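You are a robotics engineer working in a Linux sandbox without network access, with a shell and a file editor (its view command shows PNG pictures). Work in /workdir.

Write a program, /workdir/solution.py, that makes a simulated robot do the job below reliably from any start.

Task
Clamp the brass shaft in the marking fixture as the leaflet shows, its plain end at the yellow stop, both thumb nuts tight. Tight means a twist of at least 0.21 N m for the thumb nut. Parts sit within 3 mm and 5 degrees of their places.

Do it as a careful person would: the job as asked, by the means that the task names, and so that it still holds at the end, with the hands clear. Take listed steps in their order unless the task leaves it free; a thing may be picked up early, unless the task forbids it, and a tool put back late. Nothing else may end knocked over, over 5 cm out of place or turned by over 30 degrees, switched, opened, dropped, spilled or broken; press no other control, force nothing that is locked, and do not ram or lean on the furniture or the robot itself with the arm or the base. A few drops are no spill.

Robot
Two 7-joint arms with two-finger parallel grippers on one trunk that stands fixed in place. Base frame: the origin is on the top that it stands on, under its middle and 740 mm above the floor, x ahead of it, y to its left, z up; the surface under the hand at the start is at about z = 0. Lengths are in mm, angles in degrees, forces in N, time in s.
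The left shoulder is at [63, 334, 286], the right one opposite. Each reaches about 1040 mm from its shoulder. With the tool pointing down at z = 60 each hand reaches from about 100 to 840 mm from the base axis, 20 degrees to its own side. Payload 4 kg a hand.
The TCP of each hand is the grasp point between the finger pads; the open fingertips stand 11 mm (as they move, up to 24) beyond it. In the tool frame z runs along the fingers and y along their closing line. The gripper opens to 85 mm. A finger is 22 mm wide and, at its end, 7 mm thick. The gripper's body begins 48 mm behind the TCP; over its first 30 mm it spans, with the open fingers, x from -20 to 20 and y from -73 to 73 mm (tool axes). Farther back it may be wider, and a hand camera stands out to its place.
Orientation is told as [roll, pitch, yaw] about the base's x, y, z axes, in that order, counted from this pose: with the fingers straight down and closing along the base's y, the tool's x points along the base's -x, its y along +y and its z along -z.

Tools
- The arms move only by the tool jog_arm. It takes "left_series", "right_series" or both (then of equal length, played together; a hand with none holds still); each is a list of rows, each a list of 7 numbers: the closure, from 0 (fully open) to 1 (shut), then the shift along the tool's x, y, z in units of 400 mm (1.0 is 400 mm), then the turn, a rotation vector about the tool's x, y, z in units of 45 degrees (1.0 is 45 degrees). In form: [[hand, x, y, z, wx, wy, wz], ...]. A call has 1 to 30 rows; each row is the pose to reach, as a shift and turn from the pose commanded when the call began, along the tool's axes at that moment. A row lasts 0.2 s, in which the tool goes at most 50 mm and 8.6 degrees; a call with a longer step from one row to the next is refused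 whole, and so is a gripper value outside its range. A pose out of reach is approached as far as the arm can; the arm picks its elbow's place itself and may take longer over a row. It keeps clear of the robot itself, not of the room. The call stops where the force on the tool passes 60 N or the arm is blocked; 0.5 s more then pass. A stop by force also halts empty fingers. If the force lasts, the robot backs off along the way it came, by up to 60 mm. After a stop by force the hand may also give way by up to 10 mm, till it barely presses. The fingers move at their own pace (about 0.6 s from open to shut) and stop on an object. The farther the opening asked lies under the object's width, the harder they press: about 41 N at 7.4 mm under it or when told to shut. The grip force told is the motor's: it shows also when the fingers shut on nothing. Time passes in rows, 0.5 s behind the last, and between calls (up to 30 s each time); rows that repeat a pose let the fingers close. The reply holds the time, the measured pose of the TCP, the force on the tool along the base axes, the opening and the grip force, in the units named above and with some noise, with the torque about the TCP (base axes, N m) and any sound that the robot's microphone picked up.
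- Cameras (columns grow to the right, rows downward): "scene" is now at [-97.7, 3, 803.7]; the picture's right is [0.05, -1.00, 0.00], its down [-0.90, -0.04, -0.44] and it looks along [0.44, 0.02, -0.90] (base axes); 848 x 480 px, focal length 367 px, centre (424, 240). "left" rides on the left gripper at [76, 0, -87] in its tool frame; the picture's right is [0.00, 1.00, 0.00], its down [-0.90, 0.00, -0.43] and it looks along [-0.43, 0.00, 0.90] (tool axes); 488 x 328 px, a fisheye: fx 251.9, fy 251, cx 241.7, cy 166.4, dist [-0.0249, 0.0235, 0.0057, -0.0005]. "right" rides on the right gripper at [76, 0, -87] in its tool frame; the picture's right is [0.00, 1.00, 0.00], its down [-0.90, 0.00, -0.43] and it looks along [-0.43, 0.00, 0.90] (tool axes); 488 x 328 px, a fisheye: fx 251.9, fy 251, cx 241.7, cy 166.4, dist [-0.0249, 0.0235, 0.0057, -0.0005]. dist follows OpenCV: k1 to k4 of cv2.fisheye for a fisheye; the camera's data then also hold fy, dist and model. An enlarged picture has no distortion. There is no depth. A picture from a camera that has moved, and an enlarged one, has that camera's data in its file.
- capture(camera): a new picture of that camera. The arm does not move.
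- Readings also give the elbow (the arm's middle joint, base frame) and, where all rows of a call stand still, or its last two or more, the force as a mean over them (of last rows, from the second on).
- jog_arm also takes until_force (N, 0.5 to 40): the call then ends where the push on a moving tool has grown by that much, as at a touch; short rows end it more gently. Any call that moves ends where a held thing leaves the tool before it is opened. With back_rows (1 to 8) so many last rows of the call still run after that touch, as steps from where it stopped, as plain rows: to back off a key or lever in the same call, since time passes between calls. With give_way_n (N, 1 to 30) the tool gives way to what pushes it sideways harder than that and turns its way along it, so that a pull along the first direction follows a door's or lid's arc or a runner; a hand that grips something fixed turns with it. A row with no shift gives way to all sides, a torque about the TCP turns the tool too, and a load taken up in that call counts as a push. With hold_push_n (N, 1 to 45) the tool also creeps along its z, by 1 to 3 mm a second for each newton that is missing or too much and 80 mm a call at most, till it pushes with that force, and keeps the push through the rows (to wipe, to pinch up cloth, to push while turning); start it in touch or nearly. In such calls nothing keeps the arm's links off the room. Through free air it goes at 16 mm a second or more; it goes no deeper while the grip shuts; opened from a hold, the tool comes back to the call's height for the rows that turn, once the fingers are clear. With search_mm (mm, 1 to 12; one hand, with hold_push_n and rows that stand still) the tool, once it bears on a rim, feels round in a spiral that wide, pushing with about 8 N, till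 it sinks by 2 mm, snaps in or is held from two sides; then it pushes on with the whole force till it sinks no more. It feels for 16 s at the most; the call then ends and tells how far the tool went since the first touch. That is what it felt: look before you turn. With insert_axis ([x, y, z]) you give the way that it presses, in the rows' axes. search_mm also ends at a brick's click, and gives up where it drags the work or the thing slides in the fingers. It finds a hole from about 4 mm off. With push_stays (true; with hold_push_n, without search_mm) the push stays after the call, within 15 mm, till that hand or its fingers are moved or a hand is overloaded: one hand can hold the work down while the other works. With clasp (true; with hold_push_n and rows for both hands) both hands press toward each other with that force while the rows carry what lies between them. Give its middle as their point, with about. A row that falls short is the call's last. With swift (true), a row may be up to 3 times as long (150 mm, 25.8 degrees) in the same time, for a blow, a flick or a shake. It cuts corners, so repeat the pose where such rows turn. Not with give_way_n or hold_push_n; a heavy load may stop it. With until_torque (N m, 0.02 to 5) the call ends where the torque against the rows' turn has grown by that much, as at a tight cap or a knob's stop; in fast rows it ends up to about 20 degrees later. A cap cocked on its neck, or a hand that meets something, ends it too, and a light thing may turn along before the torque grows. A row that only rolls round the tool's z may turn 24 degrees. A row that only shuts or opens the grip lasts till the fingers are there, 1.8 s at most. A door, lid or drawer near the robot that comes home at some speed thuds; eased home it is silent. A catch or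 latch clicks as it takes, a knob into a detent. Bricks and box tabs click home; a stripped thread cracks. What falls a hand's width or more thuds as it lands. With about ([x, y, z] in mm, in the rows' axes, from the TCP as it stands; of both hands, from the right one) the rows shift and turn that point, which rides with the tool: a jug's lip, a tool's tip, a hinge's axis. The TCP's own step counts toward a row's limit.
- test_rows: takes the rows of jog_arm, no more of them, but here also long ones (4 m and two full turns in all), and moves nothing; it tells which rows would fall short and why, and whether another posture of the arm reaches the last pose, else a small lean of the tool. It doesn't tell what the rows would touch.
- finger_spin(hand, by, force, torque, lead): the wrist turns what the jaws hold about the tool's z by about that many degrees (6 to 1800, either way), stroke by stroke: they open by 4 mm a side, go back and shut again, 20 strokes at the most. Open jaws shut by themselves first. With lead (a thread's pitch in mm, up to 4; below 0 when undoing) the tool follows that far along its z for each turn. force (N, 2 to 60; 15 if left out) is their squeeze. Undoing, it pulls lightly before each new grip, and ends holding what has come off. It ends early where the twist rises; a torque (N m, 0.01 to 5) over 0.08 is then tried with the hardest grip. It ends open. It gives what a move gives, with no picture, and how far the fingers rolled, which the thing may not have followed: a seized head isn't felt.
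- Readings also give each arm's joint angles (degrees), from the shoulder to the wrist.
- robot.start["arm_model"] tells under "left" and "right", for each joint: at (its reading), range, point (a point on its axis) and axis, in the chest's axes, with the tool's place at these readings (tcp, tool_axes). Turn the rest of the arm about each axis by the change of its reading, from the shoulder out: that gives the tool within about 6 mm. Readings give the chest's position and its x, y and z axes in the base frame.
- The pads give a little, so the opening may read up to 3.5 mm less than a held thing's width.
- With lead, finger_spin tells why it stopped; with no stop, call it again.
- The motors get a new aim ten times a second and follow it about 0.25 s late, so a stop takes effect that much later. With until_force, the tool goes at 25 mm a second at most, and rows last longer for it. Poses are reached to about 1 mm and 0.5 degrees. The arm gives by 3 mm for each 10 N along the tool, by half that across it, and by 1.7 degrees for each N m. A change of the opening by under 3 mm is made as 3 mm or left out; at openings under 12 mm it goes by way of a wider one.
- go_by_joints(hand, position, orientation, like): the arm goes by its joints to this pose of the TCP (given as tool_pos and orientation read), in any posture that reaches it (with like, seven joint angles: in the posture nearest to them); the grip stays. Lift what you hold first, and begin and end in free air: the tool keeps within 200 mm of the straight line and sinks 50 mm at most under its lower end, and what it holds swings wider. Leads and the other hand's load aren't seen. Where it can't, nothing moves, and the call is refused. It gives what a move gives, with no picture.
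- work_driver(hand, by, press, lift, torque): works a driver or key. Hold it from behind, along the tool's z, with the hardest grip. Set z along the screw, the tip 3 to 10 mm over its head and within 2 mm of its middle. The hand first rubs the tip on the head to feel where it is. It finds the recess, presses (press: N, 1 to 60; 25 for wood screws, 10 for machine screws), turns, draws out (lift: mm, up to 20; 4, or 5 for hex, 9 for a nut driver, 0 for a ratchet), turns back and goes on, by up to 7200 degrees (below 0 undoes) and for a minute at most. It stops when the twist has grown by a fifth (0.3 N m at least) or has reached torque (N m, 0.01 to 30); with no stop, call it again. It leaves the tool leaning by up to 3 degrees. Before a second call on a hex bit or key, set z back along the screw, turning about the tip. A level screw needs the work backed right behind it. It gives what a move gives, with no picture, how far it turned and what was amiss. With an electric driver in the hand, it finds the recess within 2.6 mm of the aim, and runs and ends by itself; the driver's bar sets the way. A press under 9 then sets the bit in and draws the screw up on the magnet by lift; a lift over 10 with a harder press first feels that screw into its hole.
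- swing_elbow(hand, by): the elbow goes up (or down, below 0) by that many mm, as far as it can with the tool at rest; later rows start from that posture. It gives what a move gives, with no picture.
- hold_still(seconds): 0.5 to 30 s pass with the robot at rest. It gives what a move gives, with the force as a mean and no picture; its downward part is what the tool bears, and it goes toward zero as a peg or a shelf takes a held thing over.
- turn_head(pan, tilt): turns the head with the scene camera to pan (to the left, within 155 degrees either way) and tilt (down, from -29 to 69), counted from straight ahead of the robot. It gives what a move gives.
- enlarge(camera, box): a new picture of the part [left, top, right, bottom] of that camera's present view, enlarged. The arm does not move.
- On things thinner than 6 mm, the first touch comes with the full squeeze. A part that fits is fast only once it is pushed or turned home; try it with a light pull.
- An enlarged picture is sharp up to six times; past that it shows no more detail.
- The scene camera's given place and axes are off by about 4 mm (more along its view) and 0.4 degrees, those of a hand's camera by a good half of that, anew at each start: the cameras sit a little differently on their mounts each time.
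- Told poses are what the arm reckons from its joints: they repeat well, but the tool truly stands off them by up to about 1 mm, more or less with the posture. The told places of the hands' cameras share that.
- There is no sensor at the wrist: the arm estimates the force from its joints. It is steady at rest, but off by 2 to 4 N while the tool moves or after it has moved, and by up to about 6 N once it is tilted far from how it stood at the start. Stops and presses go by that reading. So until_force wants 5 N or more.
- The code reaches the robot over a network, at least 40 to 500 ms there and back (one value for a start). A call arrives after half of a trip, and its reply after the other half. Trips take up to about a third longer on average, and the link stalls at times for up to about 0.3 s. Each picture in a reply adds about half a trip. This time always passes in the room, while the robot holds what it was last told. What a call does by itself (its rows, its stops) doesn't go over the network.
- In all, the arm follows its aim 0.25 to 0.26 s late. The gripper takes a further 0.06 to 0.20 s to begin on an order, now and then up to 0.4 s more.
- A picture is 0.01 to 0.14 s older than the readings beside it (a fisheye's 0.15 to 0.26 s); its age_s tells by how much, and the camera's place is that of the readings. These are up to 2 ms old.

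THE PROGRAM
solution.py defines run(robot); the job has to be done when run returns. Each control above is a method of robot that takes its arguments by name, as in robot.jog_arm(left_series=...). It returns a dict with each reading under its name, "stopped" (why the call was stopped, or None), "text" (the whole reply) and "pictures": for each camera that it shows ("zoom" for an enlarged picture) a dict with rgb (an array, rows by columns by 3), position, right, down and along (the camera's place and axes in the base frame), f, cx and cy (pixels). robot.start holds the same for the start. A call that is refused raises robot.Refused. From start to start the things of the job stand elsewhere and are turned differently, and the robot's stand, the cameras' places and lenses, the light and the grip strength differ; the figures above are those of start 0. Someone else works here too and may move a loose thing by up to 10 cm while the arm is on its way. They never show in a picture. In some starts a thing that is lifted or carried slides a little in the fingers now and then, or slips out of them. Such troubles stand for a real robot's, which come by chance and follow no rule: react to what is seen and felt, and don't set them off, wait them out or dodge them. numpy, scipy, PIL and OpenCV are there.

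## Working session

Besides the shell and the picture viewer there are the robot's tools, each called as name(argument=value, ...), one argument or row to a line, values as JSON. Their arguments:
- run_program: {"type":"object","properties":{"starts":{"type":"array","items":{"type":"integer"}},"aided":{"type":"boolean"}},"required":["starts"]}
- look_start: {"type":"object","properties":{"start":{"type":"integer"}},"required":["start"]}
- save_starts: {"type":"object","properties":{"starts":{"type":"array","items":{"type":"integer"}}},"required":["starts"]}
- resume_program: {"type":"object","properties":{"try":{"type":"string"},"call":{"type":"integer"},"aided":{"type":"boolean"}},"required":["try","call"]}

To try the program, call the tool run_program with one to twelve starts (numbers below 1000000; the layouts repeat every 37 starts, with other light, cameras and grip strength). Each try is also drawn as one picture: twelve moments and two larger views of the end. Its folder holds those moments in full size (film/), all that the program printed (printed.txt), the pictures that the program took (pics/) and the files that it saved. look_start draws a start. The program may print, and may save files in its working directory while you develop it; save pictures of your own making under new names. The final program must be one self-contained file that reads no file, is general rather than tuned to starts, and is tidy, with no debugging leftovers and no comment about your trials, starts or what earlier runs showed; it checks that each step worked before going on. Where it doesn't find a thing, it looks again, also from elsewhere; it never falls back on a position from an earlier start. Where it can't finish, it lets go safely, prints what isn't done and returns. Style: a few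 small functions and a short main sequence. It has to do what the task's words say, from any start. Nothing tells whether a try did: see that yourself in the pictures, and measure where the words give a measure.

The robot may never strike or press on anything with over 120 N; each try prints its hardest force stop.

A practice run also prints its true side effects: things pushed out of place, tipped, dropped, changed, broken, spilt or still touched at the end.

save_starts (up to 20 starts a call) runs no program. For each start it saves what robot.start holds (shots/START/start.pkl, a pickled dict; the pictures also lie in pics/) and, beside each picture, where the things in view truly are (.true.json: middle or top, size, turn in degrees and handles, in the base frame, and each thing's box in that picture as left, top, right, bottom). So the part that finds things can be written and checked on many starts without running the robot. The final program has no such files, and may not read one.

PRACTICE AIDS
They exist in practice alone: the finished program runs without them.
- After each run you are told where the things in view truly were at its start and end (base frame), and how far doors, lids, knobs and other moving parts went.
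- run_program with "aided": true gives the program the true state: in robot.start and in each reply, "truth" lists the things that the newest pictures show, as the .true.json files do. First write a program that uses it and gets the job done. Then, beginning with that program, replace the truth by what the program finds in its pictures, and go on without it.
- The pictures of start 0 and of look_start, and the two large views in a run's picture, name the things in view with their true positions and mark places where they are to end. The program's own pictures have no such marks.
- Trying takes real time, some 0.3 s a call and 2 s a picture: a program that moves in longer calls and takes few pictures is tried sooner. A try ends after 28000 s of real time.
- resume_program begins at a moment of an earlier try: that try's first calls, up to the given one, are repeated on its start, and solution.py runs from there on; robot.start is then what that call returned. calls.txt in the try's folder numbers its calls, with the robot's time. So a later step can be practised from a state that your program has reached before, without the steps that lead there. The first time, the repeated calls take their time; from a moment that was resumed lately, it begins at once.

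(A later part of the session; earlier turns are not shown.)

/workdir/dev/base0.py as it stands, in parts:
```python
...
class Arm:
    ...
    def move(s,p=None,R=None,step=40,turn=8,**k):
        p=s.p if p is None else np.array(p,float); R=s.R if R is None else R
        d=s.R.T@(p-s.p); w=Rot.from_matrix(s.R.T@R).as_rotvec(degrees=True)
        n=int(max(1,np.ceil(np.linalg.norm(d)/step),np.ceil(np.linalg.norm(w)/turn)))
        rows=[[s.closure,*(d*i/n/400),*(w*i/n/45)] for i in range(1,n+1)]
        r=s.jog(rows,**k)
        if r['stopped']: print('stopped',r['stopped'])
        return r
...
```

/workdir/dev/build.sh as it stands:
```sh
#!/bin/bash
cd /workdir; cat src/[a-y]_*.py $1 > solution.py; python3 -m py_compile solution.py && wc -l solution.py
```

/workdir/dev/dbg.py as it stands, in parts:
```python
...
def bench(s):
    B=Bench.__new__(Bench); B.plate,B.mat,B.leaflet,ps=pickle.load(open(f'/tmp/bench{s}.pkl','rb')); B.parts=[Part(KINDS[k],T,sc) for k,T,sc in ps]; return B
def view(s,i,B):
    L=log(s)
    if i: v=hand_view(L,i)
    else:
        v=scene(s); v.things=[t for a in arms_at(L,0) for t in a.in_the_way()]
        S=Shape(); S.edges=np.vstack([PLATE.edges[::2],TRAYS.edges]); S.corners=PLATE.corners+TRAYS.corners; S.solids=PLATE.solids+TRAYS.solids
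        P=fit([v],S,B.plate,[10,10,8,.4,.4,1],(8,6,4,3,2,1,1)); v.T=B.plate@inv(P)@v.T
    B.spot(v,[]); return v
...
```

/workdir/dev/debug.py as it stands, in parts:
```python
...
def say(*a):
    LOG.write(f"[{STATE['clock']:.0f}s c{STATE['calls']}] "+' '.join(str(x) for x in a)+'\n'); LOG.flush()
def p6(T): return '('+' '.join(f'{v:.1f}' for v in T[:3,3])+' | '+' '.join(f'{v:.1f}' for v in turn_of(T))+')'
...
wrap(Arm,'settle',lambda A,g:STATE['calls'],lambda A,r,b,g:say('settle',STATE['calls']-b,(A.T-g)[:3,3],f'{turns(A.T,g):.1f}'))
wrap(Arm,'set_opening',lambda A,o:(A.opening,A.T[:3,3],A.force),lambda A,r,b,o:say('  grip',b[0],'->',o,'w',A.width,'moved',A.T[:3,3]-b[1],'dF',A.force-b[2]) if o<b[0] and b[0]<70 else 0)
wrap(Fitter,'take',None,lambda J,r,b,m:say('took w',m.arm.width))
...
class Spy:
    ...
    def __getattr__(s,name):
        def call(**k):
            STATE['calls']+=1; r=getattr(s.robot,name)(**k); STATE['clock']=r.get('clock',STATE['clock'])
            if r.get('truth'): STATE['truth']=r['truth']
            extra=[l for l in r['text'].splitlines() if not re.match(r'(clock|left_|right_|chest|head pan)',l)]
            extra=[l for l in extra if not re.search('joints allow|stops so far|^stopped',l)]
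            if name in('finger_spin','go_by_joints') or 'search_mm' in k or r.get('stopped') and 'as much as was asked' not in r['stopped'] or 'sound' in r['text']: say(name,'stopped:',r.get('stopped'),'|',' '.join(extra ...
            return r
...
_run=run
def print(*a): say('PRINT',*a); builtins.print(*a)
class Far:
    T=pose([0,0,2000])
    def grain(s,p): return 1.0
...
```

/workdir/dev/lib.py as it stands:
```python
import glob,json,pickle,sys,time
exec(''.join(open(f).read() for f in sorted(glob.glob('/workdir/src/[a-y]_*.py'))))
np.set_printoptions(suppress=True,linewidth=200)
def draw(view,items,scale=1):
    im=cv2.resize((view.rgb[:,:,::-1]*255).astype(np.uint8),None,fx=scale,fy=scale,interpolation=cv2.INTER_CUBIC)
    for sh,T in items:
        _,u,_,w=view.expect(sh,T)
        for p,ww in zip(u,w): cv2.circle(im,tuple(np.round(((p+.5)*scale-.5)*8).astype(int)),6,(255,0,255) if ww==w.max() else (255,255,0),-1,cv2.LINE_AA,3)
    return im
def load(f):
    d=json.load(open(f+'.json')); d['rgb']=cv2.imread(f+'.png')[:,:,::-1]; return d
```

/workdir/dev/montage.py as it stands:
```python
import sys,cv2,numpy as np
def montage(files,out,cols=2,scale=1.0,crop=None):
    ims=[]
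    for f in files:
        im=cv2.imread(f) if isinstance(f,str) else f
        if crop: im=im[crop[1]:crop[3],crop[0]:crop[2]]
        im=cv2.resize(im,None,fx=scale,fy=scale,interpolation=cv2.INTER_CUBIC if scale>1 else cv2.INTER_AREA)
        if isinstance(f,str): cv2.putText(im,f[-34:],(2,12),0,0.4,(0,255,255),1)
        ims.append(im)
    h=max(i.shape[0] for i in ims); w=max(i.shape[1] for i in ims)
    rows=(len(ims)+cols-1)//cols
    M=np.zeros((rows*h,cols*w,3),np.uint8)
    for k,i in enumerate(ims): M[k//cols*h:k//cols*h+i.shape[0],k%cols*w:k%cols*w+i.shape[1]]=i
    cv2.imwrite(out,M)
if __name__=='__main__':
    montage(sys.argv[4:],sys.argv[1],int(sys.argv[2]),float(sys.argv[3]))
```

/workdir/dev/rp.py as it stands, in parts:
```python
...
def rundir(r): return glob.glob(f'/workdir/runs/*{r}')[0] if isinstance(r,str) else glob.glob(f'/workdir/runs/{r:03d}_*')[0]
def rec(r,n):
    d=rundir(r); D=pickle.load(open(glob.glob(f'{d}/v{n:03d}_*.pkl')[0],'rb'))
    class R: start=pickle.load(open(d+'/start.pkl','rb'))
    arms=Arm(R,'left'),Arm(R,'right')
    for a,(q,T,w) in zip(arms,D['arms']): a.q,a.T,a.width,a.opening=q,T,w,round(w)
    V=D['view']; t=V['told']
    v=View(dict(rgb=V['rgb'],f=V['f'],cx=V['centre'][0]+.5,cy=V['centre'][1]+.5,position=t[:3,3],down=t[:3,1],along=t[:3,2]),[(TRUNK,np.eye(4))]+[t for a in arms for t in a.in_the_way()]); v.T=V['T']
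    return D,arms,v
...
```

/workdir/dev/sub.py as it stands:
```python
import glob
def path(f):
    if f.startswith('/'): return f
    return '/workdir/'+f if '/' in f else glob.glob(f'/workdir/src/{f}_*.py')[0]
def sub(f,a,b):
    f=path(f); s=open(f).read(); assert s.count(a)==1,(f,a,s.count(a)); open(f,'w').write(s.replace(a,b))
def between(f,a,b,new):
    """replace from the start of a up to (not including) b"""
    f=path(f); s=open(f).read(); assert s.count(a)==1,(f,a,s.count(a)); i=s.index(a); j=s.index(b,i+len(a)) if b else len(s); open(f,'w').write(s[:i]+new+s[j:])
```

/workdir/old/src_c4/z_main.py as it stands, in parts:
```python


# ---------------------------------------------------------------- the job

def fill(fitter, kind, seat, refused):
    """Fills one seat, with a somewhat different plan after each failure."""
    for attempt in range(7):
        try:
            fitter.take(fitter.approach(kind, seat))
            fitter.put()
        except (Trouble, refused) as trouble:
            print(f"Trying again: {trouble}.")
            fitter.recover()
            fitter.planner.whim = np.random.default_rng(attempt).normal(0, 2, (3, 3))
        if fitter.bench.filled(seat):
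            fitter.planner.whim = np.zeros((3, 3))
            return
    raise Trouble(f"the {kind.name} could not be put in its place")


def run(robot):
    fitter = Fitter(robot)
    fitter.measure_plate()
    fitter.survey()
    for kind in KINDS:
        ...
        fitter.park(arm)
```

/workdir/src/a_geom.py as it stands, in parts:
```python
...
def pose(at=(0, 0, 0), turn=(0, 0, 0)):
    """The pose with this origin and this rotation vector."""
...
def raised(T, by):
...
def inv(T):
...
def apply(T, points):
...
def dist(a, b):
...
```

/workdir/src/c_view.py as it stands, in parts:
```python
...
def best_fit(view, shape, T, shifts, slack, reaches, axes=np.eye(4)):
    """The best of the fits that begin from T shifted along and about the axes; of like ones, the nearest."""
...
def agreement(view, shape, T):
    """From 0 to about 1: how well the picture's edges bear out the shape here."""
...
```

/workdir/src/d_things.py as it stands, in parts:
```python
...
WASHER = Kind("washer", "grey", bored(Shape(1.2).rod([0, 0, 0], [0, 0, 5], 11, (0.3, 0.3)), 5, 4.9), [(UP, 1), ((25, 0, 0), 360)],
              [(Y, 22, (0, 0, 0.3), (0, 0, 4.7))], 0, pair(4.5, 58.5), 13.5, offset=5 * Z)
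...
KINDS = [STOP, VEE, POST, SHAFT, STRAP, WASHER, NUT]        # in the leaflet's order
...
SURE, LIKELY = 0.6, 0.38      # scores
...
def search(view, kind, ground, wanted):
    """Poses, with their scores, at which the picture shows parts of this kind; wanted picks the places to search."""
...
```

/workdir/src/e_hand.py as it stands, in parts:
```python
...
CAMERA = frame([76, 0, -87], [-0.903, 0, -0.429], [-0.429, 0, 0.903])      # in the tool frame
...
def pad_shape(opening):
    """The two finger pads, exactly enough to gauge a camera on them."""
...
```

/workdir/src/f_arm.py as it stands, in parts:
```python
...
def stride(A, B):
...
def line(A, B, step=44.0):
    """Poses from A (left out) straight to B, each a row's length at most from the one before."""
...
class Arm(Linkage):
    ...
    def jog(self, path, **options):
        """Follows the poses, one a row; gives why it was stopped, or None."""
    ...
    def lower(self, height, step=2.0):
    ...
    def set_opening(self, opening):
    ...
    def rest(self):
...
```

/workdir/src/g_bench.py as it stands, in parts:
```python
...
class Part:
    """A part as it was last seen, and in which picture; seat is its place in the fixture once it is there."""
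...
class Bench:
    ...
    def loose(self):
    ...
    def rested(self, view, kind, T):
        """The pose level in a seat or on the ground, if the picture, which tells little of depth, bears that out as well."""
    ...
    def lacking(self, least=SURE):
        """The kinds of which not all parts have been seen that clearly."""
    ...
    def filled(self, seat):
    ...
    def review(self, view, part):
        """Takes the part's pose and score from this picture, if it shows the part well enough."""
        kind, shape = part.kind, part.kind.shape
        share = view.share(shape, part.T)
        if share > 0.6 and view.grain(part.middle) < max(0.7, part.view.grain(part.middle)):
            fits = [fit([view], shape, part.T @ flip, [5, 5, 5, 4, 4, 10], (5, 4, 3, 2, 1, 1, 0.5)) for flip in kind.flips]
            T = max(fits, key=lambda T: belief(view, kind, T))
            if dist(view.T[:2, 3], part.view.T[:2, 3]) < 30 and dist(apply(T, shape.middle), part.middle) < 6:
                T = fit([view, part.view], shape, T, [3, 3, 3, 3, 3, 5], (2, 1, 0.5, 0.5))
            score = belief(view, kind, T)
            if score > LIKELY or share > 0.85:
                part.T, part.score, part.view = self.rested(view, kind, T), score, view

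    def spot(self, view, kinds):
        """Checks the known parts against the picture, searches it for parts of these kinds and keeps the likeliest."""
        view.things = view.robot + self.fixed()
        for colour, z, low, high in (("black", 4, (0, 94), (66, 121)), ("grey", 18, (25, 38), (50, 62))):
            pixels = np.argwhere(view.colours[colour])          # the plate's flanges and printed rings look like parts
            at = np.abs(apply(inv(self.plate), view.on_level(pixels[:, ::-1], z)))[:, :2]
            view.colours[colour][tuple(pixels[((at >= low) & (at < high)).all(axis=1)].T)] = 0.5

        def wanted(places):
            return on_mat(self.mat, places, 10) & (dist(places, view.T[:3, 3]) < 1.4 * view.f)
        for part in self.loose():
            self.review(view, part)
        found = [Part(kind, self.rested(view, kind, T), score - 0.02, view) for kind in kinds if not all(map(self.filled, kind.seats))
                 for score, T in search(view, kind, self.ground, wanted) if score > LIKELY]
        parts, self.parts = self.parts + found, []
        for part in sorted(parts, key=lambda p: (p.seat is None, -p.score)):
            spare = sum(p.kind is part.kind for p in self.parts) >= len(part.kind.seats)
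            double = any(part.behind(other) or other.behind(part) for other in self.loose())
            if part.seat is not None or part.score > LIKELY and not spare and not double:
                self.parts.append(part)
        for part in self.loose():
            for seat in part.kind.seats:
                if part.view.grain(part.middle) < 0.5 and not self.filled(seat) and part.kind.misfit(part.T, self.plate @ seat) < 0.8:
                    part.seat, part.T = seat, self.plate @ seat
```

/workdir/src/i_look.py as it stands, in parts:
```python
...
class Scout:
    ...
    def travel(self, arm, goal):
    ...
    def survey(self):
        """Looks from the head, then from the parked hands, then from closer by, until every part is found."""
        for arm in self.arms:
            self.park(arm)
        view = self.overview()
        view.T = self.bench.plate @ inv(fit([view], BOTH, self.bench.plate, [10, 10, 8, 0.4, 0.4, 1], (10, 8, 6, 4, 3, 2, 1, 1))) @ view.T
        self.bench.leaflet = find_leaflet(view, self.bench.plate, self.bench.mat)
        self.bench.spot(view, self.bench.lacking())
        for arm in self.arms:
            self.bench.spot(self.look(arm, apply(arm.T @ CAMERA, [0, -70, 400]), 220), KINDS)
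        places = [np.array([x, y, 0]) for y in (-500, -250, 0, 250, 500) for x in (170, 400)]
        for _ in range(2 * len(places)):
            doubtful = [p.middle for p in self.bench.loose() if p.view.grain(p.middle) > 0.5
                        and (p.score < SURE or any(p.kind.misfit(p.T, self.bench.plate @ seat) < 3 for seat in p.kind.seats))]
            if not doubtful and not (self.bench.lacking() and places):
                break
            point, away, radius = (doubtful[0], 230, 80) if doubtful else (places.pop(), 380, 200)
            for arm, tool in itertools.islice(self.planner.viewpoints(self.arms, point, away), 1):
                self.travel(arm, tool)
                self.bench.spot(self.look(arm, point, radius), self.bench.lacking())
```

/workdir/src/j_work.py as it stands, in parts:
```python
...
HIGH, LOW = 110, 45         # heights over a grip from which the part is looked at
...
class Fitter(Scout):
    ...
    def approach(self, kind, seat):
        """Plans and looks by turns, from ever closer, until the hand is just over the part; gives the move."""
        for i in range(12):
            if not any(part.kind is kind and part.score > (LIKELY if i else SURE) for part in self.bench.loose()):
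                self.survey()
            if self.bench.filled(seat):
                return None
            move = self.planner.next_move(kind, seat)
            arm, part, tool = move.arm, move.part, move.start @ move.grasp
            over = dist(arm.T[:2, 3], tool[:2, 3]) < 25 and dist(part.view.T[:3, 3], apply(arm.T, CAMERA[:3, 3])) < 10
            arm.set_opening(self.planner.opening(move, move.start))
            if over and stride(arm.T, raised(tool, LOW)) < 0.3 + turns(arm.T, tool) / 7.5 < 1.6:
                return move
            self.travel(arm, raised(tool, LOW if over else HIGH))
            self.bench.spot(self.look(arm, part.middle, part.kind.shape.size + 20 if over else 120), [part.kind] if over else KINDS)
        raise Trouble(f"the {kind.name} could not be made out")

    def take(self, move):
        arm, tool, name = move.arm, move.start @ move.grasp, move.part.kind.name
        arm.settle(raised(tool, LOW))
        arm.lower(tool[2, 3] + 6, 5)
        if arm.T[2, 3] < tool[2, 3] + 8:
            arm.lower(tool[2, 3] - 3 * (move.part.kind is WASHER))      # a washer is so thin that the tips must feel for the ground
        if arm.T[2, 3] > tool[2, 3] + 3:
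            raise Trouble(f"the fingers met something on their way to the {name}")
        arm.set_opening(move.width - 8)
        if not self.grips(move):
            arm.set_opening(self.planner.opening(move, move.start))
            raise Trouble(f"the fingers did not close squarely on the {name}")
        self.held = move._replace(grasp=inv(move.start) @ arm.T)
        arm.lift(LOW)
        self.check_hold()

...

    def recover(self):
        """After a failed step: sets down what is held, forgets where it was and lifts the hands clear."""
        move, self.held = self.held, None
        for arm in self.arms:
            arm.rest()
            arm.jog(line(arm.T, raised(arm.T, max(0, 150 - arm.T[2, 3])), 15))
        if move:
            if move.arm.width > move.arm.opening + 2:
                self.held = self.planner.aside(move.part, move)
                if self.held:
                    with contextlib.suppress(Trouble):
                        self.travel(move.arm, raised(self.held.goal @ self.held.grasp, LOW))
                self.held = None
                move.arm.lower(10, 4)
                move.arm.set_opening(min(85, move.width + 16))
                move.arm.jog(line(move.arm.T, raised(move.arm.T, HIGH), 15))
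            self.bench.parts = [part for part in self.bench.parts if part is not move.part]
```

```bash
cd /workdir && dev/py - <<'E'
from sub import *
sub('j',"tool[2, 3] - 3 * (move.part.kind is WASHER))","tool[2, 3] - 5 * (move.part.kind is WASHER))")
sub('dev/debug.py',"' '.join(extra)[:400])","' '.join(extra)[:600],r.get('left_tool_pos'),r.get('right_tool_pos'))")
E
dev/res 020_start0 425
```

```text
1541 solution.py
```

resume_program(
  try="020_start0",
  call=425,
  aided=true,
)

```text
start 0: the program ran to its end; ended at 810 s after 0 calls; force stops 0; side effects: none; picture: runs/022_start0/film.png
truly, at the start (base frame, mm): end stop middle [171.0, 252.0, 26.0], turned -96.0 degrees; turned brass shaft middle [422.0, -191.0, 13.0], turned -11.0 degrees; vee block middle [440.0, 423.0, 21.0], turned -107.0 degrees; heel post middle [401.0, 84.0, 27.0], turned 159.0 degrees; clamp strap middle [172.0, -291.0, 8.0], turned 52.0 degrees; thick washer middle [308.0, -83.0, 9.0], turned -80.0 degrees; vee block middle [127.0, 182.0, 21.0], turned -139.0 degrees; heel post middle [459.0, 216.0, 27.0], turned 153.0 degrees; clamp strap middle [434.0, 17.0, 8.0], turned -33.0 degrees; thick washer middle [265.0, -119.0, 9.0], turned -88.0 degrees; thumb nut middle [317.0, -190.0, 14.0], turned 104.0 degrees; thumb nut middle [304.0, -300.0, 8.0], turned -134.0 degrees; leaflet middle [601.0, 118.0, 133.0], turned -93.0 degrees
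truly, at the end (base frame, mm): end stop middle [280.0, 19.0, 33.0], turned -90.0 degrees; turned brass shaft middle [280.0, 102.0, 49.0], turned -90.0 degrees; vee block middle [280.0, 145.0, 28.0], turned -90.0 degrees; heel post middle [343.0, 45.0, 34.0], turned 129.0 degrees; clamp strap middle [172.0, -291.0, 8.0], turned 52.0 degrees; thick washer middle [308.0, -83.0, 9.0], turned -80.0 degrees; vee block middle [280.0, 45.0, 28.0], turned 90.0 degrees; heel post middle [343.0, 145.0, 34.0], turned 138.0 degrees; clamp strap middle [330.0, -25.0, 22.0], turned 90.0 degrees; thick washer middle [265.0, -119.0, 9.0], turned -88.0 degrees; thumb nut middle [317.0, -190.0, 14.0], turned 104.0 degrees; thumb nut middle [304.0, -300.0, 8.0], turned -134.0 degrees; leaflet middle [601.0, 118.0, 133.0], turned -93.0 degrees
CRASH ", line 1533, in resumed
    p=Part(KINDS[k],T,sc,Far()); p.seat=None if seat is None else next(s for s in KINDS[k].seats if np.allclose(s,seat)); B.parts.append(p)
                                                                  ~~~~^^^^^^^^^^^^^^^^^^^^^^^^^^^^^^^^^^^^^^^^^^^^^^^^^^
StopIteration
```

```bash
cd /workdir && sed -i 's/next(s for s in KINDS\[k\].seats if np.allclose(s,seat))/min(KINDS[k].seats,key=lambda s:np.abs(s-seat).sum())/' dev/debug.py dev/rp.py && dev/res 018_start0 307
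```

```text
1541 solution.py
```

resume_program(
  try="018_start0",
  call=307,
  aided=true,
)

```text
start 0: the program ran to its end; ended at 2156 s after 778 calls; force stops 0; side effects: none; picture: runs/023_start0/film.png
truly, at the start (base frame, mm): end stop middle [171.0, 252.0, 26.0], turned -96.0 degrees; turned brass shaft middle [422.0, -191.0, 13.0], turned -11.0 degrees; vee block middle [440.0, 423.0, 21.0], turned -107.0 degrees; heel post middle [401.0, 84.0, 27.0], turned 159.0 degrees; clamp strap middle [172.0, -291.0, 8.0], turned 52.0 degrees; thick washer middle [308.0, -83.0, 9.0], turned -80.0 degrees; vee block middle [127.0, 182.0, 21.0], turned -139.0 degrees; heel post middle [459.0, 216.0, 27.0], turned 153.0 degrees; clamp strap middle [434.0, 17.0, 8.0], turned -33.0 degrees; thick washer middle [265.0, -119.0, 9.0], turned -88.0 degrees; thumb nut middle [317.0, -190.0, 14.0], turned 104.0 degrees; thumb nut middle [304.0, -300.0, 8.0], turned -134.0 degrees; leaflet middle [601.0, 118.0, 133.0], turned -93.0 degrees
truly, at the end (base frame, mm): end stop middle [280.0, 19.0, 33.0], turned -90.0 degrees; turned brass shaft middle [280.0, 103.0, 49.0], turned -90.0 degrees; vee block middle [280.0, 145.0, 28.0], turned -90.0 degrees; heel post middle [343.0, 45.0, 34.0], turned 129.0 degrees; clamp strap middle [311.0, 145.0, 68.0], turned -90.0 degrees; thick washer middle [308.0, 45.0, 78.0], turned -77.0 degrees; vee block middle [280.0, 45.0, 28.0], turned 90.0 degrees; heel post middle [343.0, 145.0, 34.0], turned 138.0 degrees; clamp strap middle [311.0, 44.0, 68.0], turned -90.0 degrees; thick washer middle [310.0, 45.0, 83.0], turned -91.0 degrees; thumb nut middle [317.0, -190.0, 14.0], turned 104.0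 degrees; thumb nut middle [304.0, -300.0, 8.0], turned -134.0 degrees; leaflet middle [601.0, 118.0, 133.0], turned -93.0 degrees
Trying again: the washer is not in the fingers as it was taken.
Trying again: the fingers did not close squarely on the washer.
Trying again: no way was found to bring the washer to its place.
Trying again: no way was found to bring the washer to its place.
Trying again: no way was found to bring the washer to its place.
Trying again: no way was found to bring the washer to its place.
Trying again: no way was found to bring the washer to its place.
Trying again: the washer could not be made out.
Trying again: no way was found to bring the washer to its place.
CRASH olution.py", line 1527, in fill
    say('FILL',kind.name); _fill(J,kind,seat,*a)
                           ~~~~~^^^^^^^^^^^^^^^^
  File "solution.py", line 1433, in fill
    raise Trouble(f"the {kind.name} could not be put in its place")
<run_path>.Trouble: the washer could not be put in its place
```

```bash
cd /workdir; dev/lg 023_start0 'FILL washer' 75 170
```

```text
c421 FILL washer
c421 plan washer(303.2 -82.8 14.1 T26 s0.99) seat left w22 c2.9 L11/15 TRUE[ 4.8 -0.2 -5.1]T0
c424 v023_spot nut(315.1 -188.5 14.5 T0 s0.97) washer(263.7 -117.7 9.5 T0 s0.79) washer(306.3 -81.5 9.5 T0 s0.78)
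c424 plan washer(306.3 -81.5 9.5 T0 s0.78) seat left w22 c2.7 L0/0 TRUE[ 1.7 -1.5 -0.5]T0
c428 v024_spot washer(306.4 -83.8 9.4 T0 s1.13)
c428 plan washer(306.4 -83.8 9.4 T0 s1.13) seat left w22 c2.3 L0/0 TRUE[ 1.6 0.8 -0.4]T0
c434 touch left 1.1 moved [ -0.1 -0.1 -10.4] dF [-0.1 0.1 3.6]
c435 grip 38 -> 14 w 21.6 moved [ 0.5 -1. 1.4] dF [ 0.1 -0.6 2.9]
c438 v025_hold slip (-2.4 0.4 -0.5 | 0 12.5 0) a0.38 w21.6 washer(305.1 -81.3 52.2 T12 s1.13) seat left w22 c2.7 L12/12 TRUE[ 0.9 -2.7 -1.2]T0
c438 took w 21.6
c441 v026_hold slip (-0.2 -0.4 0.1 | -0.1 0 0) a0.34 w21.6 washer(307.7 46.9 132.5 T0 s1.13) seat left w22 c2.7 L12/12 TRUE[ 0.3 -2.9 -1.5]T13
c441 PRINT Trying again: the washer is not in the fingers as it was taken.
c446 touch left 91.9 moved [ 1. 0.6 -49.4] dF [-0.5 0.5 0.7]
c448 plan washer(263.7 -117.7 9.5 T0 s0.79) seat left w22 c6.3 L8/8 TRUE[ 1.3 -1.3 -0.5]T0
c449 grip 38 -> 28 w 28.4 moved [ 0.1 -0.1 -0.3] dF [-0.1 0. 0.1]
c453 v027_spot washer(264.7 -119.0 9.5 T0 s0.74) nut(316.6 -190.6 14.5 T0 s0.71) lack ['washer']
c453 plan washer(264.7 -119.0 9.5 T0 s0.74) seat left w22 c5.2 L7/8 TRUE[ 0.3 0. -0.5]T0
c457 v028_spot washer(265.2 -118.9 9.5 T0 s0.99) washer(258.9 -139.4 13.9 T26 s0.40) lack ['washer']
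c457 plan washer(265.2 -118.9 9.5 T0 s0.99) seat left w22 c5.9 L0/0 TRUE[-0.2 -0.1 -0.5]T0
c458 grip 32 -> 28 w 28.4 moved [ 0. 0. -0.1] dF [-0.1 0. 0.2]
c462 v029_spot washer(262.9 -118.7 9.5 T0 s1.07) lack ['washer']
c462 plan washer(262.9 -118.7 9.5 T0 s1.07) seat left w22 c5.4 L0/0 TRUE[ 2.1 -0.3 -0.5]T0
c468 touch left 1.6 moved [ 0.1 -0.1 -9.1] dF [ 0. -0.8 2.2]
c469 grip 38 -> 14 w 14.3 moved [-0.2 -0.7 1.5] dF [-0.8 -0.1 2.4]
c470 PRINT Trying again: the fingers did not close squarely on the washer.
c477 go_by_joints stopped: None | [162.2, 557.3, 331.1] [159.0, -558.5, 327.5]
c485 v030_spot washer(276.3 -81.9 9.5 T0 s0.92) lack ['washer']
c487 v031_spot lack ['washer']
c489 v032_spot lack ['washer']
c492 v033_spot lack ['washer']
c495 v034_spot washer(359.3 428.2 19.5 T0 s0.55) lack ['washer']
c498 v035_spot lack ['washer']
c501 v036_spot lack ['washer']
c503 go_by_joints stopped: None | [254.0, 228.0, 256.5] [159.0, -558.5, 327.5]
c505 v037_spot lack ['washer']
c508 v038_spot lack ['washer']
c510 go_by_joints stopped: None | [161.8, 557.8, 328.9] [159.0, -558.5, 327.5]
c514 v039_spot washer(253.4 -135.6 13.9 T26 s0.45) lack ['washer']
c517 v040_spot nut(317.7 -190.9 14.6 T0 s0.82) washer(279.6 -84.1 9.5 T0 s0.73) lack ['washer']
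c520 v041_spot washer(278.3 -84.2 9.5 T0 s0.76) lack ['washer']
c523 v042_spot washer(278.6 -85.0 9.5 T0 s0.69) lack ['washer']
c526 v043_spot washer(250.6 -276.5 13.8 T25 s0.48) lack ['washer']
c529 v044_spot nut(304.2 -300.9 8.6 T0 s0.85) washer(108.2 -328.1 8.1 T26 s0.50) lack ['washer']
c531 go_by_joints stopped: None | [161.7, 557.8, 329.0] [253.9, -522.8, 256.1]
c533 v045_spot lack ['washer']
c533 plan washer(278.6 -85.0 9.5 T0 s0.69) seat right w22 c3.1 L0/0 TRUE[ 0.4 2. -0.5]T0
c537 v046_spot washer(278.4 -84.3 9.5 T0 s0.91) nut(316.6 -191.2 14.5 T0 s0.65) lack ['washer']
c537 plan washer(278.4 -84.3 9.5 T0 s0.91) seat right w22 c2.4 L0/0 TRUE[ 0.6 1.3 -0.5]T0
c540 v047_spot washer(278.6 -84.0 9.4 T0 s1.13) lack ['washer']
c540 plan washer(278.6 -84.0 9.4 T0 s1.13) seat right w22 c2.4 L0/0 TRUE[ 0.4 1. -0.4]T0
c544 touch left 1.1 moved [ 0.5 0.1 -9.5] dF [-0.3 0. 1.6]
c545 grip 38 -> 14 w 21.1 moved [ 0. -0.1 1.4] dF [-1.3 -0.1 3.3]
c548 v048_hold slip (-0.2 0.4 0.1 | 0 0 0) a0.97 w21.1 washer(277.6 -84.0 51.9 T0 s1.13) seat right w22 c0.7 L0/0 TRUE[ 0.4 1. -0.9]T0
c548 took w 21.1
c551 v049_hold slip (0.1 -0.4 0.2 | 0 -0.1 0) a1.10 w21.1 plate (2.1 -2.0 0.1 | 0 0 -0.1) washer(307.3 45.7 132.3 T0 s1.13) seat right w22 c0.6 L0/0 TRUE[-0.3 0.3 -0.3]T0
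c554 v050_hold slip (-0.1 0.1 0.1 | 0.1 -0.1 -0.1) a1.05 w21.1 plate (0.3 0 -0.1 | 0 0 0) washer(309.2 44.3 102.6 T0 s1.13) seat right w22 c0.7 L0/0 TRUE[-0.2 0.7 -0.6]T0
c559 touch left 14.0 moved [-0.2 0. -5.5] dF [-1.3 -1.1 1.6]
c560 jog_arm stopped: stopped in row 2 (right hand): it sank and bears again, or is held from two sides; the commanded pose is now the measured one | the right tool went 
c560 FEEL moved [ -0.3 -0.2 -13.1]
c564 v051_spot washer(309.5 43.8 80.1 T0 s1.06) lack ['washer']
c564 confirm washer(309.5 43.8 80.1 T0 s1.06) SEATED TRUE[-1.5 1.2 -2.1]T0
c564 FILL washer
c573 v052_spot lack ['washer']
c575 v053_spot lack ['washer']
c577 v054_spot lack ['washer']
c580 v055_spot lack ['washer']
c583 v056_spot lack ['washer']
c587 v057_spot lack ['washer']
c589 go_by_joints stopped: None | [245.4, 205.1, 256.7] [161.6, -558.2, 329.4]
c591 v058_spot lack ['washer']
c594 v059_spot lack ['washer']
c597 v060_spot lack ['washer']
c599 go_by_joints stopped: None | [162.7, 557.8, 330.7] [161.6, -558.2, 329.4]
c602 v061_spot lack ['washer']
c605 v062_spot lack ['washer']
c608 v063_spot lack ['washer']
```

```bash
cd /workdir && python3 dev/montage.py /tmp/m.png 3 1 runs/023_start0/v024_spot.jpg runs/023_start0/v025_hold.jpg runs/023_start0/v026_hold.jpg; dev/lg 023_start0 '^c608' 200 150 | grep -vE 'spot lack|go_by' | head -30
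```

```text
c611 PRINT Trying again: no way was found to bring the washer to its place.
c667 PRINT Trying again: no way was found to bring the washer to its place.
c686 v081_spot washer(525.5 324.4 8.0 T26 s0.43) lack ['washer']
c743 PRINT Trying again: no way was found to bring the washer to its place.
c819 PRINT Trying again: no way was found to bring the washer to its place.
c851 v131_spot washer(357.1 239.3 19.6 T0 s0.53) lack ['washer']
c857 v133_spot washer(237.5 256.3 23.9 T25 s0.38) lack ['washer']
c877 v138_spot washer(253.8 -286.9 15.3 T35 s0.47) lack ['washer']
c881 v139_spot nut(303.9 -301.1 8.6 T0 s0.72) lack ['washer']
c881 PRINT Trying again: no way was found to bring the washer to its place.
c901 v143_spot washer(363.9 265.8 24.9 T32 s0.41) lack ['washer']
c908 v145_spot washer(253.2 266.1 25.0 T33 s0.46) lack ['washer']
c921 v149_spot washer(253.4 3.4 21.6 T0 s0.41) lack ['washer']
c963 plan washer(253.4 3.4 21.6 T0 s0.41) seat right w22 c3.0 L0/0 TRUE[54.6 41.6 56.4]T0
c967 plan washer(253.4 3.4 21.6 T0 s0.41) seat right w22 c2.5 L0/0 TRUE[54.6 41.6 56.4]T0
c970 plan washer(253.4 3.4 21.6 T0 s0.41) seat right w22 c2.5 L0/0 TRUE[54.6 41.6 56.4]T0
c973 plan washer(253.4 3.4 21.6 T0 s0.41) seat right w22 c2.5 L0/0 TRUE[54.6 41.6 56.4]T0
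c976 plan washer(253.4 3.4 21.6 T0 s0.41) seat right w22 c2.5 L0/0 TRUE[54.6 41.6 56.4]T0
c979 plan washer(253.4 3.4 21.6 T0 s0.41) seat right w22 c2.5 L0/0 TRUE[54.6 41.6 56.4]T0
c982 plan washer(253.4 3.4 21.6 T0 s0.41) seat right w22 c2.5 L0/0 TRUE[54.6 41.6 56.4]T0
c985 plan washer(253.4 3.4 21.6 T0 s0.41) seat right w22 c2.5 L0/0 TRUE[54.6 41.6 56.4]T0
c988 plan washer(253.4 3.4 21.6 T0 s0.41) seat right w22 c2.5 L0/0 TRUE[54.6 41.6 56.4]T0
c991 plan washer(253.4 3.4 21.6 T0 s0.41) seat right w22 c2.5 L0/0 TRUE[54.6 41.6 56.4]T0
c994 plan washer(253.4 3.4 21.6 T0 s0.41) seat right w22 c2.5 L0/0 TRUE[54.6 41.6 56.4]T0
c997 plan washer(253.4 3.4 21.6 T0 s0.41) seat right w22 c2.5 L0/0 TRUE[54.6 41.6 56.4]T0
c1000 PRINT Trying again: the washer could not be made out.
c1014 v175_spot washer(255.3 -79.9 13.7 T24 s0.41) lack ['washer']
c1033 v181_spot washer(258.5 196.7 20.3 T25 s0.39) lack ['washer']
c1042 v184_spot washer(323.3 47.0 26.0 T26 s0.47) lack ['washer']
c1081 PRINT Trying again: no way was found to bring the washer to its place.
```

View /tmp/m.png

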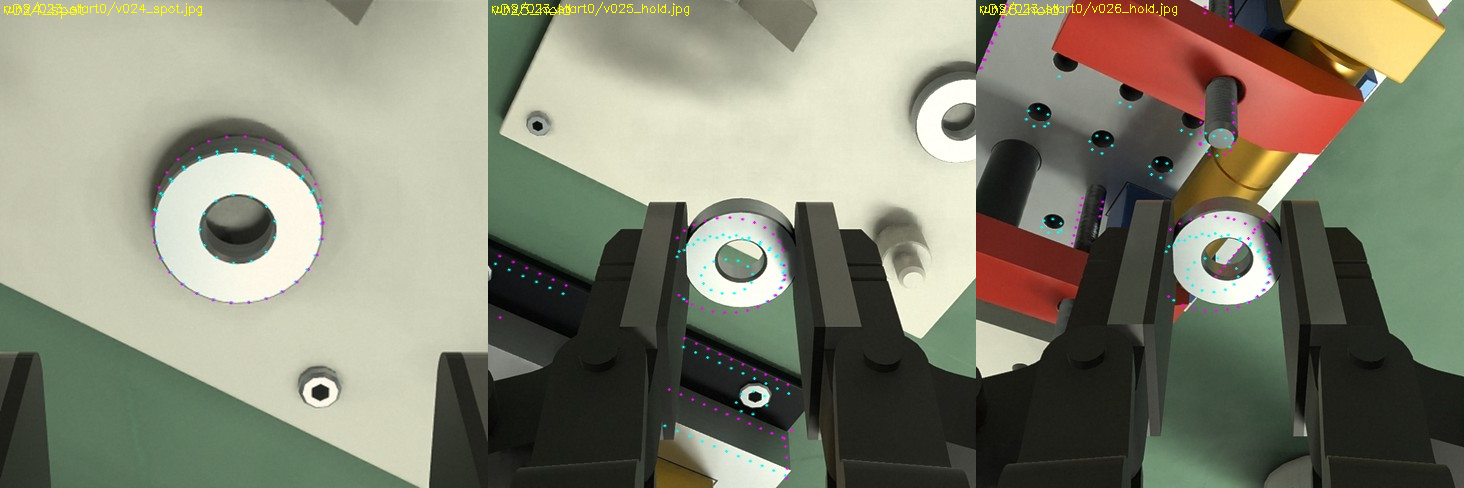

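```bash
cd /workdir && dev/py - <<'E'
from sub import *
sub('j',"""        self.held = move._replace(grasp=inv(move.start) @ arm.T)
""","""        self.held = move._replace(grasp=move.grasp @ pose(apply(inv(tool), arm.T[:3, 3]) * [1, 0, 1]))      # the fingers centre it
        self.origin = arm.T
""")
between('j',"    def recover(self):",None,'''    def recover(self):
        """After a failed step: lifts the hands clear, sets down what is held and forgets where it is."""
        move = self.held
        for arm in self.arms:
            arm.rest()
            arm.jog(line(arm.T, raised(arm.T, max(0, 150 - arm.T[2, 3])), 15))
        if move and move.arm.width > move.arm.opening + 2:
            aside = self.planner.aside(move.part, move)
            for tool in [aside.goal @ aside.grasp] * bool(aside) + [self.origin] if aside else [self.origin]:
                with contextlib.suppress(Trouble):
                    self.travel(move.arm, raised(tool, LOW))
                    break
            move.arm.lower(10, 4)
            move.arm.set_opening(min(85, move.width + 16))
            move.arm.jog(line(move.arm.T, raised(move.arm.T, HIGH), 15))
        self.held, self.bench.parts = None, [part for part in self.bench.parts if not move or part is not move.part]


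''')
sub('j',"for tool in [aside.goal @ aside.grasp] * bool(aside) + [self.origin] if aside else [self.origin]:","for tool in (aside.goal @ aside.grasp, self.origin) if aside else (self.origin,):")
sub('j',"""            over = dist(arm.T[:2, 3], tool[:2, 3]) < 25 and dist(part.view.T[:3, 3], apply(arm.T, CAMERA[:3, 3])) < 10
""","""            over = dist(arm.T[:2, 3], tool[:2, 3]) < 25 and dist(part.view.T[:3, 3], apply(arm.T, CAMERA[:3, 3])) < 10
            if i and not over and stride(arm.T, raised(tool, HIGH)) < 0.3:
                part.score -= 0.1
                break
""")
sub('g',"""        for part in self.loose():
            self.review(view, part)
        found = [""","""        guesses = [Part(kind, self.plate @ seat, 0, view) for kind in kinds for seat in kind.seats if not self.filled(seat)]
        for part in self.loose() + guesses:
            self.review(view, part)
        found = [part for part in guesses if part.score > SURE] + [""")
sub('g',"if share > 0.6 and view.grain(part.middle) < max(0.7, part.view.grain(part.middle)):","if share > 0.6 and view.grain(part.middle) < max(0.7, part.view.grain(part.middle)):")
sub('g',"            if dist(view.T[:2, 3], part.view.T[:2, 3]) < 30 and dist","            if 0 < dist(view.T[:3, 3], part.view.T[:3, 3]) and dist(view.T[:2, 3], part.view.T[:2, 3]) < 30 and dist")
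sub('i',"""        places = [np.array([x, y, 0]) for y in (-500, -250, 0, 250, 500) for x in (170, 400)]
""","""        places = [(np.array([x, y, 0]), 380, 200) for y in (-500, -250, 0, 250, 500) for x in (170, 400)]
        places += [(apply(self.bench.plate @ seat, kind.shape.middle), 200, 90) for kind in self.bench.lacking()[:1] for seat in kind.seats]
""")
sub('i',"(doubtful[0], 230, 80) if doubtful else (places.pop(), 380, 200)","(doubtful[0], 230, 80) if doubtful else places.pop()")
sub('dev/debug.py',"def print(*a): say('PRINT',*a); builtins.print(*a)","""def print(*a):
    say('PRINT',*a); builtins.print(*a); STATE['troubles']=STATE.get('troubles',0)+1
    if STATE['troubles']==globals().get('MAXT',7): raise KeyError('too many troubles')""")
sub('dev/debug.py',"if o<b[0] and b[0]<70 else 0","if o<b[0] and b[0]<70 and A.width>o+2 else 0")
E
sed -n '/    def spot/,$p' src/g_bench.py
dev/build.sh src/z_main.py >/dev/null; dev/py - <<'E'
from rp import *
np.set_printoptions(suppress=True,precision=2,linewidth=200)
D,arms,v=rec('023_start0',25); print(p6(D['grasp']), p6(inv(D['grasp'])))
E
```

```text
    def spot(self, view, kinds):
        """Checks the known parts against the picture, searches it for parts of these kinds and keeps the likeliest."""
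        view.things = view.robot + self.fixed()
        for colour, z, low, high in (("black", 4, (0, 94), (66, 121)), ("grey", 18, (25, 38), (50, 62))):
            pixels = np.argwhere(view.colours[colour])          # the plate's flanges and printed rings look like parts
            at = np.abs(apply(inv(self.plate), view.on_level(pixels[:, ::-1], z)))[:, :2]
            view.colours[colour][tuple(pixels[((at >= low) & (at < high)).all(axis=1)].T)] = 0.5

        def wanted(places):
            return on_mat(self.mat, places, 10) & (dist(places, view.T[:3, 3]) < 1.4 * view.f)
        guesses = [Part(kind, self.plate @ seat, 0, view) for kind in kinds for seat in kind.seats if not self.filled(seat)]
        for part in self.loose() + guesses:
            self.review(view, part)
        found = [part for part in guesses if part.score > SURE] + [Part(kind, self.rested(view, kind, T), score - 0.02, view) for kind in kinds if not all(map(self.filled, kind.seats))
                 for score, T in search(view, kind, self.ground, wanted) if score > LIKELY]
        parts, self.parts = self.parts + found, []
        for part in sorted(parts, key=lambda p: (p.seat is None, -p.score)):
            spare = sum(p.kind is part.kind for p in self.parts) >= len(part.kind.seats)
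            double = any(part.behind(other) or other.behind(part) for other in self.loose())
            if part.seat is not None or part.score > LIKELY and not spare and not double:
                self.parts.append(part)
        for part in self.loose():
            for seat in part.kind.seats:
                if part.view.grain(part.middle) < 0.5 and not self.filled(seat) and part.kind.misfit(part.T, self.plate @ seat) < 0.8:
                    part.seat, part.T = seat, self.plate @ seat


(-1.1 1.2 23.0 | 0.5 -179.8 0.0) (-1.1 -1.2 23.0 | -0.5 179.8 -0.0)
```

```bash
cd /workdir && dev/py - <<'E'
from sub import *
sub('g',"""        found = [part for part in guesses if part.score > SURE] + [Part(kind, self.rested(view, kind, T), score - 0.02, view) for kind in kinds if not all(map(self.filled, kind.seats))
                 for score, T in search(view, kind, self.ground, wanted) if score > LIKELY]
        parts, self.parts = self.parts + found, []
""","""        found = [Part(kind, self.rested(view, kind, T), score - 0.02, view) for kind in kinds if not all(map(self.filled, kind.seats))
                 for score, T in search(view, kind, self.ground, wanted) if score > LIKELY]
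        parts, self.parts = self.parts + found + [part for part in guesses if part.score > SURE], []
""")
sub('g',"            if 0 < dist(view.T[:3, 3], part.view.T[:3, 3]) and dist(view.T[:2, 3], part.view.T[:2, 3]) < 30 and dist","            if view is not part.view and dist(view.T[:2, 3], part.view.T[:2, 3]) < 30 and dist")
from rp import *
np.set_printoptions(suppress=True,precision=2,linewidth=200)
D,arms,v=rec('023_start0',25); arm=arms[0]; kind=WASHER
for dy in (0,0.6,1.2,1.8,2.4):
    G=D['grasp']@pose([0,-dy,0]); T0=arm.T@inv(G)
    kept, turned = (best_fit(v, kind.shape, T0, [(0, -3, 3), [0], sinks, [0], tips, [0]], [2, 0.7, 3, 0.4, slack, 0.6], (2.5, 2, 1, 0.5), arm.T)
                        for sinks, tips, slack in (((0, -3, 3), [0], 0.15), ((0, 5), (0, -9, 9), 5)))
    print(inv(G)[:3,3],[(p6(inv(arm.T)@T),round(agreement(v,kind.shape,T),2)) for T in (kept,turned)])
sh=pad_shape(arm.width); T=best_fit(v,sh,arm.T,[range(-2,3,2)]*2+[[0]]*4,[3,3,3,.1,.1,.1],(2,1.5,1,.5),arm.T); print('pads',p6(inv(arm.T)@T),agreement(v,sh,T))
E
```

```text
[-1.14 -1.23 23.  ] [('(-1.1 -0.6 20.8 | -0.5 179.8 0.0)', np.float64(0.31)), ('(-3.0 -0.9 22.7 | 0.4 -168.0 -0.0)', np.float64(0.38))]
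[-1.14 -0.63 23.  ] [('(-1.3 0.6 23.5 | -0.5 179.8 -0.0)', np.float64(0.49)), ('(-1.1 0.6 23.3 | 0.5 -179.2 0.0)', np.float64(0.44))]
[-1.14 -0.03 23.  ] [('(0.8 1.1 20.7 | -0.5 179.8 -0.1)', np.float64(0.65)), ('(0.5 1.4 21.2 | 0.5 -177.5 0.0)', np.float64(0.8))]
[-1.14  0.57 23.  ] [('(-1.2 1.9 23.5 | -0.4 179.8 -0.0)', np.float64(1.09)), ('(-1.2 1.9 23.6 | -0.4 179.6 -0.1)', np.float64(1.11))]
[-1.14  1.17 23.  ] [('(-1.2 1.9 23.5 | -0.4 179.8 -0.0)', np.float64(1.11)), ('(-1.4 1.9 23.8 | -0.4 179.4 -0.0)', np.float64(1.11))]
pads (-3.1 2.0 2.1 | -0.0 -0.0 -0.0) 0.9163626405348314
```

```bash
cd /workdir && grep cal runs/018_start0/log.txt; dev/py - <<'E'
from rp import *
np.set_printoptions(suppress=True,precision=1,linewidth=200)
for r in ('018_start0','023_start0'):
  for f in sorted(glob.glob(rundir(r)+'/v*_hold.pkl'))[::2]:
    n=int(f.split('/')[-1][1:4]); D,arms,v=rec(r,n); arm=arms[D['side']=='right']; v.things=[]
    sh=pad_shape(arm.width); T=best_fit(v,sh,arm.T,[range(-2,3,2)]*2+[[0]]*4,[3,3,3,.1,.1,.1],(2,1.5,1,.5),arm.T)
    print(r[:3],n,arm.side,KINDS[D['kind']].name,arm.width,'pads',(inv(arm.T)@T)[:3,3],round(agreement(v,sh,T),2),'part y',round((inv(arm.T)@D['T'])[1,3],1))
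E
```

```text
[13s c7] cal left mount (1.0 -0.4 -2.4 | -0.0 -0.0 -0.0)
[27s c13] cal right mount (1.1 -0.2 -0.0 | -0.0 -0.1 -0.1)
[694s c365] Traceback (most recent call last):
018 6 right end stop 40.0 pads [-2.2  0.9  1. ] 0.57 part y 0.4
018 8 right end stop 40.0 pads [-2.   0.8  1.1] 0.54 part y 0.4
018 18 right vee block 40.0 pads [-1.9 -0.5  1.3] 0.9 part y -0.6
018 20 right vee block 40.0 pads [-1.9  0.7  1.2] 0.93 part y 0.6
018 25 left vee block 40.0 pads [-1.1  0.2  0.4] 0.72 part y 0.2
018 34 right vee block 40.0 pads [-1.5 -0.3  1. ] 0.98 part y -0.7
018 39 left heel post 17.6 pads [-2.  -0.1  1.7] 0.64 part y -0.2
018 41 left heel post 17.6 pads [-2.4  0.3  2.1] 0.61 part y 0.4
018 46 left heel post 18.0 pads [-1.9  1.2  2.2] 0.8 part y 1.2
018 51 left shaft 24.0 pads [-2.   1.2  0.8] 0.83 part y 1.2
018 53 left shaft 24.0 pads [-1.3  2.2  1.3] 0.75 part y 2.2
023 3 left shaft 24.0 pads [-2.   0.9  1.2] 0.8 part y 1.1
023 5 left shaft 24.0 pads [-1.1  2.1  1.1] 0.75 part y 2.3
023 14 left strap 22.0 pads [-2.2  0.9  1.5] 0.76 part y 0.9
023 19 left strap 22.0 pads [-1.8  1.5  1.2] 0.83 part y 1.7
023 21 left strap 22.0 pads [0.1 1.5 1.2] 0.86 part y 1.7
023 26 left washer 21.6 pads [-3.4  1.5  3.2] 0.87 part y -1.2
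023 49 right washer 21.1 pads [-1.9  0.3  1.5] 0.93 part y 0.3
```

```bash
cd /workdir && dev/py - <<'E'
from sub import *
between('j',"        kept, turned = (best_fit(","        part.T = turned if","""        kept, turned = (best_fit(view, kind.shape, part.T, [(0, -3, 3), (0, -1.5, 1.5), sinks, [0], tips, [0]], [2, 1, 3, 0.4, slack, 0.6],
                                 (2.5, 2, 1, 0.5), arm.T) for sinks, tips, slack in (((0, -3, 3), [0], 0.15), ((0, 5), (0, -9, 9), 5)))
""")
E
dev/build.sh "src/z_main.py dev/debug.py"
```

```text
1549 solution.py
```

run_program(
  starts=[0,7],
  aided=true,
)

```text
start 0: the program ran to its end; ended at 1262 s after 442 calls; force stops 0; side effects: none; picture: runs/024_start0/film.png
truly, at the start (base frame, mm): end stop middle [171.0, 252.0, 26.0], turned -96.0 degrees; turned brass shaft middle [422.0, -191.0, 13.0], turned -11.0 degrees; vee block middle [440.0, 423.0, 21.0], turned -107.0 degrees; heel post middle [401.0, 84.0, 27.0], turned 159.0 degrees; clamp strap middle [172.0, -291.0, 8.0], turned 52.0 degrees; thick washer middle [308.0, -83.0, 9.0], turned -80.0 degrees; vee block middle [127.0, 182.0, 21.0], turned -139.0 degrees; heel post middle [459.0, 216.0, 27.0], turned 153.0 degrees; clamp strap middle [434.0, 17.0, 8.0], turned -33.0 degrees; thick washer middle [265.0, -119.0, 9.0], turned -88.0 degrees; thumb nut middle [317.0, -190.0, 14.0], turned 104.0 degrees; thumb nut middle [304.0, -300.0, 8.0], turned -134.0 degrees; leaflet middle [601.0, 118.0, 133.0], turned -93.0 degrees
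truly, at the end (base frame, mm): end stop middle [280.0, 19.0, 33.0], turned -90.0 degrees; turned brass shaft middle [280.0, 102.0, 49.0], turned -90.0 degrees; vee block middle [280.0, 45.0, 28.0], turned 90.0 degrees; heel post middle [343.0, 145.0, 34.0], turned 158.0 degrees; clamp strap middle [311.0, 145.0, 68.0], turned -90.0 degrees; thick washer middle [309.0, 44.0, 78.0], turned -77.0 degrees; vee block middle [280.0, 145.0, 28.0], turned 90.0 degrees; heel post middle [343.0, 45.0, 34.0], turned 124.0 degrees; clamp strap middle [311.0, 44.0, 68.0], turned -90.0 degrees; thick washer middle [309.0, 144.0, 78.0], turned -90.0 degrees; thumb nut middle [309.0, 145.0, 88.0], turned -137.0 degrees; thumb nut middle [309.0, 45.0, 88.0], turned 8.0 degrees

start 7: the program ran to its end; ended at 1611 s after 547 calls; force stops 0; side effects: none; picture: runs/024_start7/film.png
truly, at the start (base frame, mm): end stop middle [160.0, -227.0, 26.0], turned -73.0 degrees; turned brass shaft middle [359.0, -438.0, 18.0], turned 23.0 degrees; vee block middle [439.0, 8.0, 21.0], turned 160.0 degrees; heel post middle [141.0, 151.0, 27.0], turned -172.0 degrees; clamp strap middle [461.0, -538.0, 8.0], turned -95.0 degrees; thick washer middle [270.0, -371.0, 9.0], turned -86.0 degrees; vee block middle [416.0, -131.0, 21.0], turned -104.0 degrees; heel post middle [203.0, -3.0, 27.0], turned -117.0 degrees; clamp strap middle [395.0, -611.0, 8.0], turned 49.0 degrees; thick washer middle [255.0, -452.0, 13.0], turned -83.0 degrees; thumb nut middle [274.0, -521.0, 14.0], turned -172.0 degrees; thumb nut middle [242.0, -588.0, 8.0], turned -7.0 degrees; leaflet middle [594.0, -215.0, 133.0], turned -93.0 degrees
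truly, at the end (base frame, mm): end stop middle [280.0, -281.0, 33.0], turned -90.0 degrees; turned brass shaft middle [280.0, -197.0, 49.0], turned -90.0 degrees; vee block middle [280.0, -255.0, 28.0], turned 90.0 degrees; heel post middle [343.0, -155.0, 34.0], turned 113.0 degrees; clamp strap middle [311.0, -255.0, 68.0], turned -91.0 degrees; thick washer middle [309.0, -156.0, 78.0], turned -87.0 degrees; vee block middle [280.0, -155.0, 28.0], turned -90.0 degrees; heel post middle [343.0, -255.0, 34.0], turned 169.0 degrees; clamp strap middle [311.0, -155.0, 68.0], turned -89.0 degrees; thick washer middle [309.0, -255.0, 78.0], turned -76.0 degrees; thumb nut middle [309.0, -155.0, 88.0], turned -82.0 degrees; thumb nut middle [309.0, -255.0, 88.0], turned 145.0 degrees
Trying again: no way was found to bring the shaft to its place.
Trying again: no way was found to bring the shaft to its place.
Trying again: no way was found to bring the shaft to its place.
Trying again: no way was found to bring the shaft to its place.
Trying again: no way was found to bring the shaft to its place.
```

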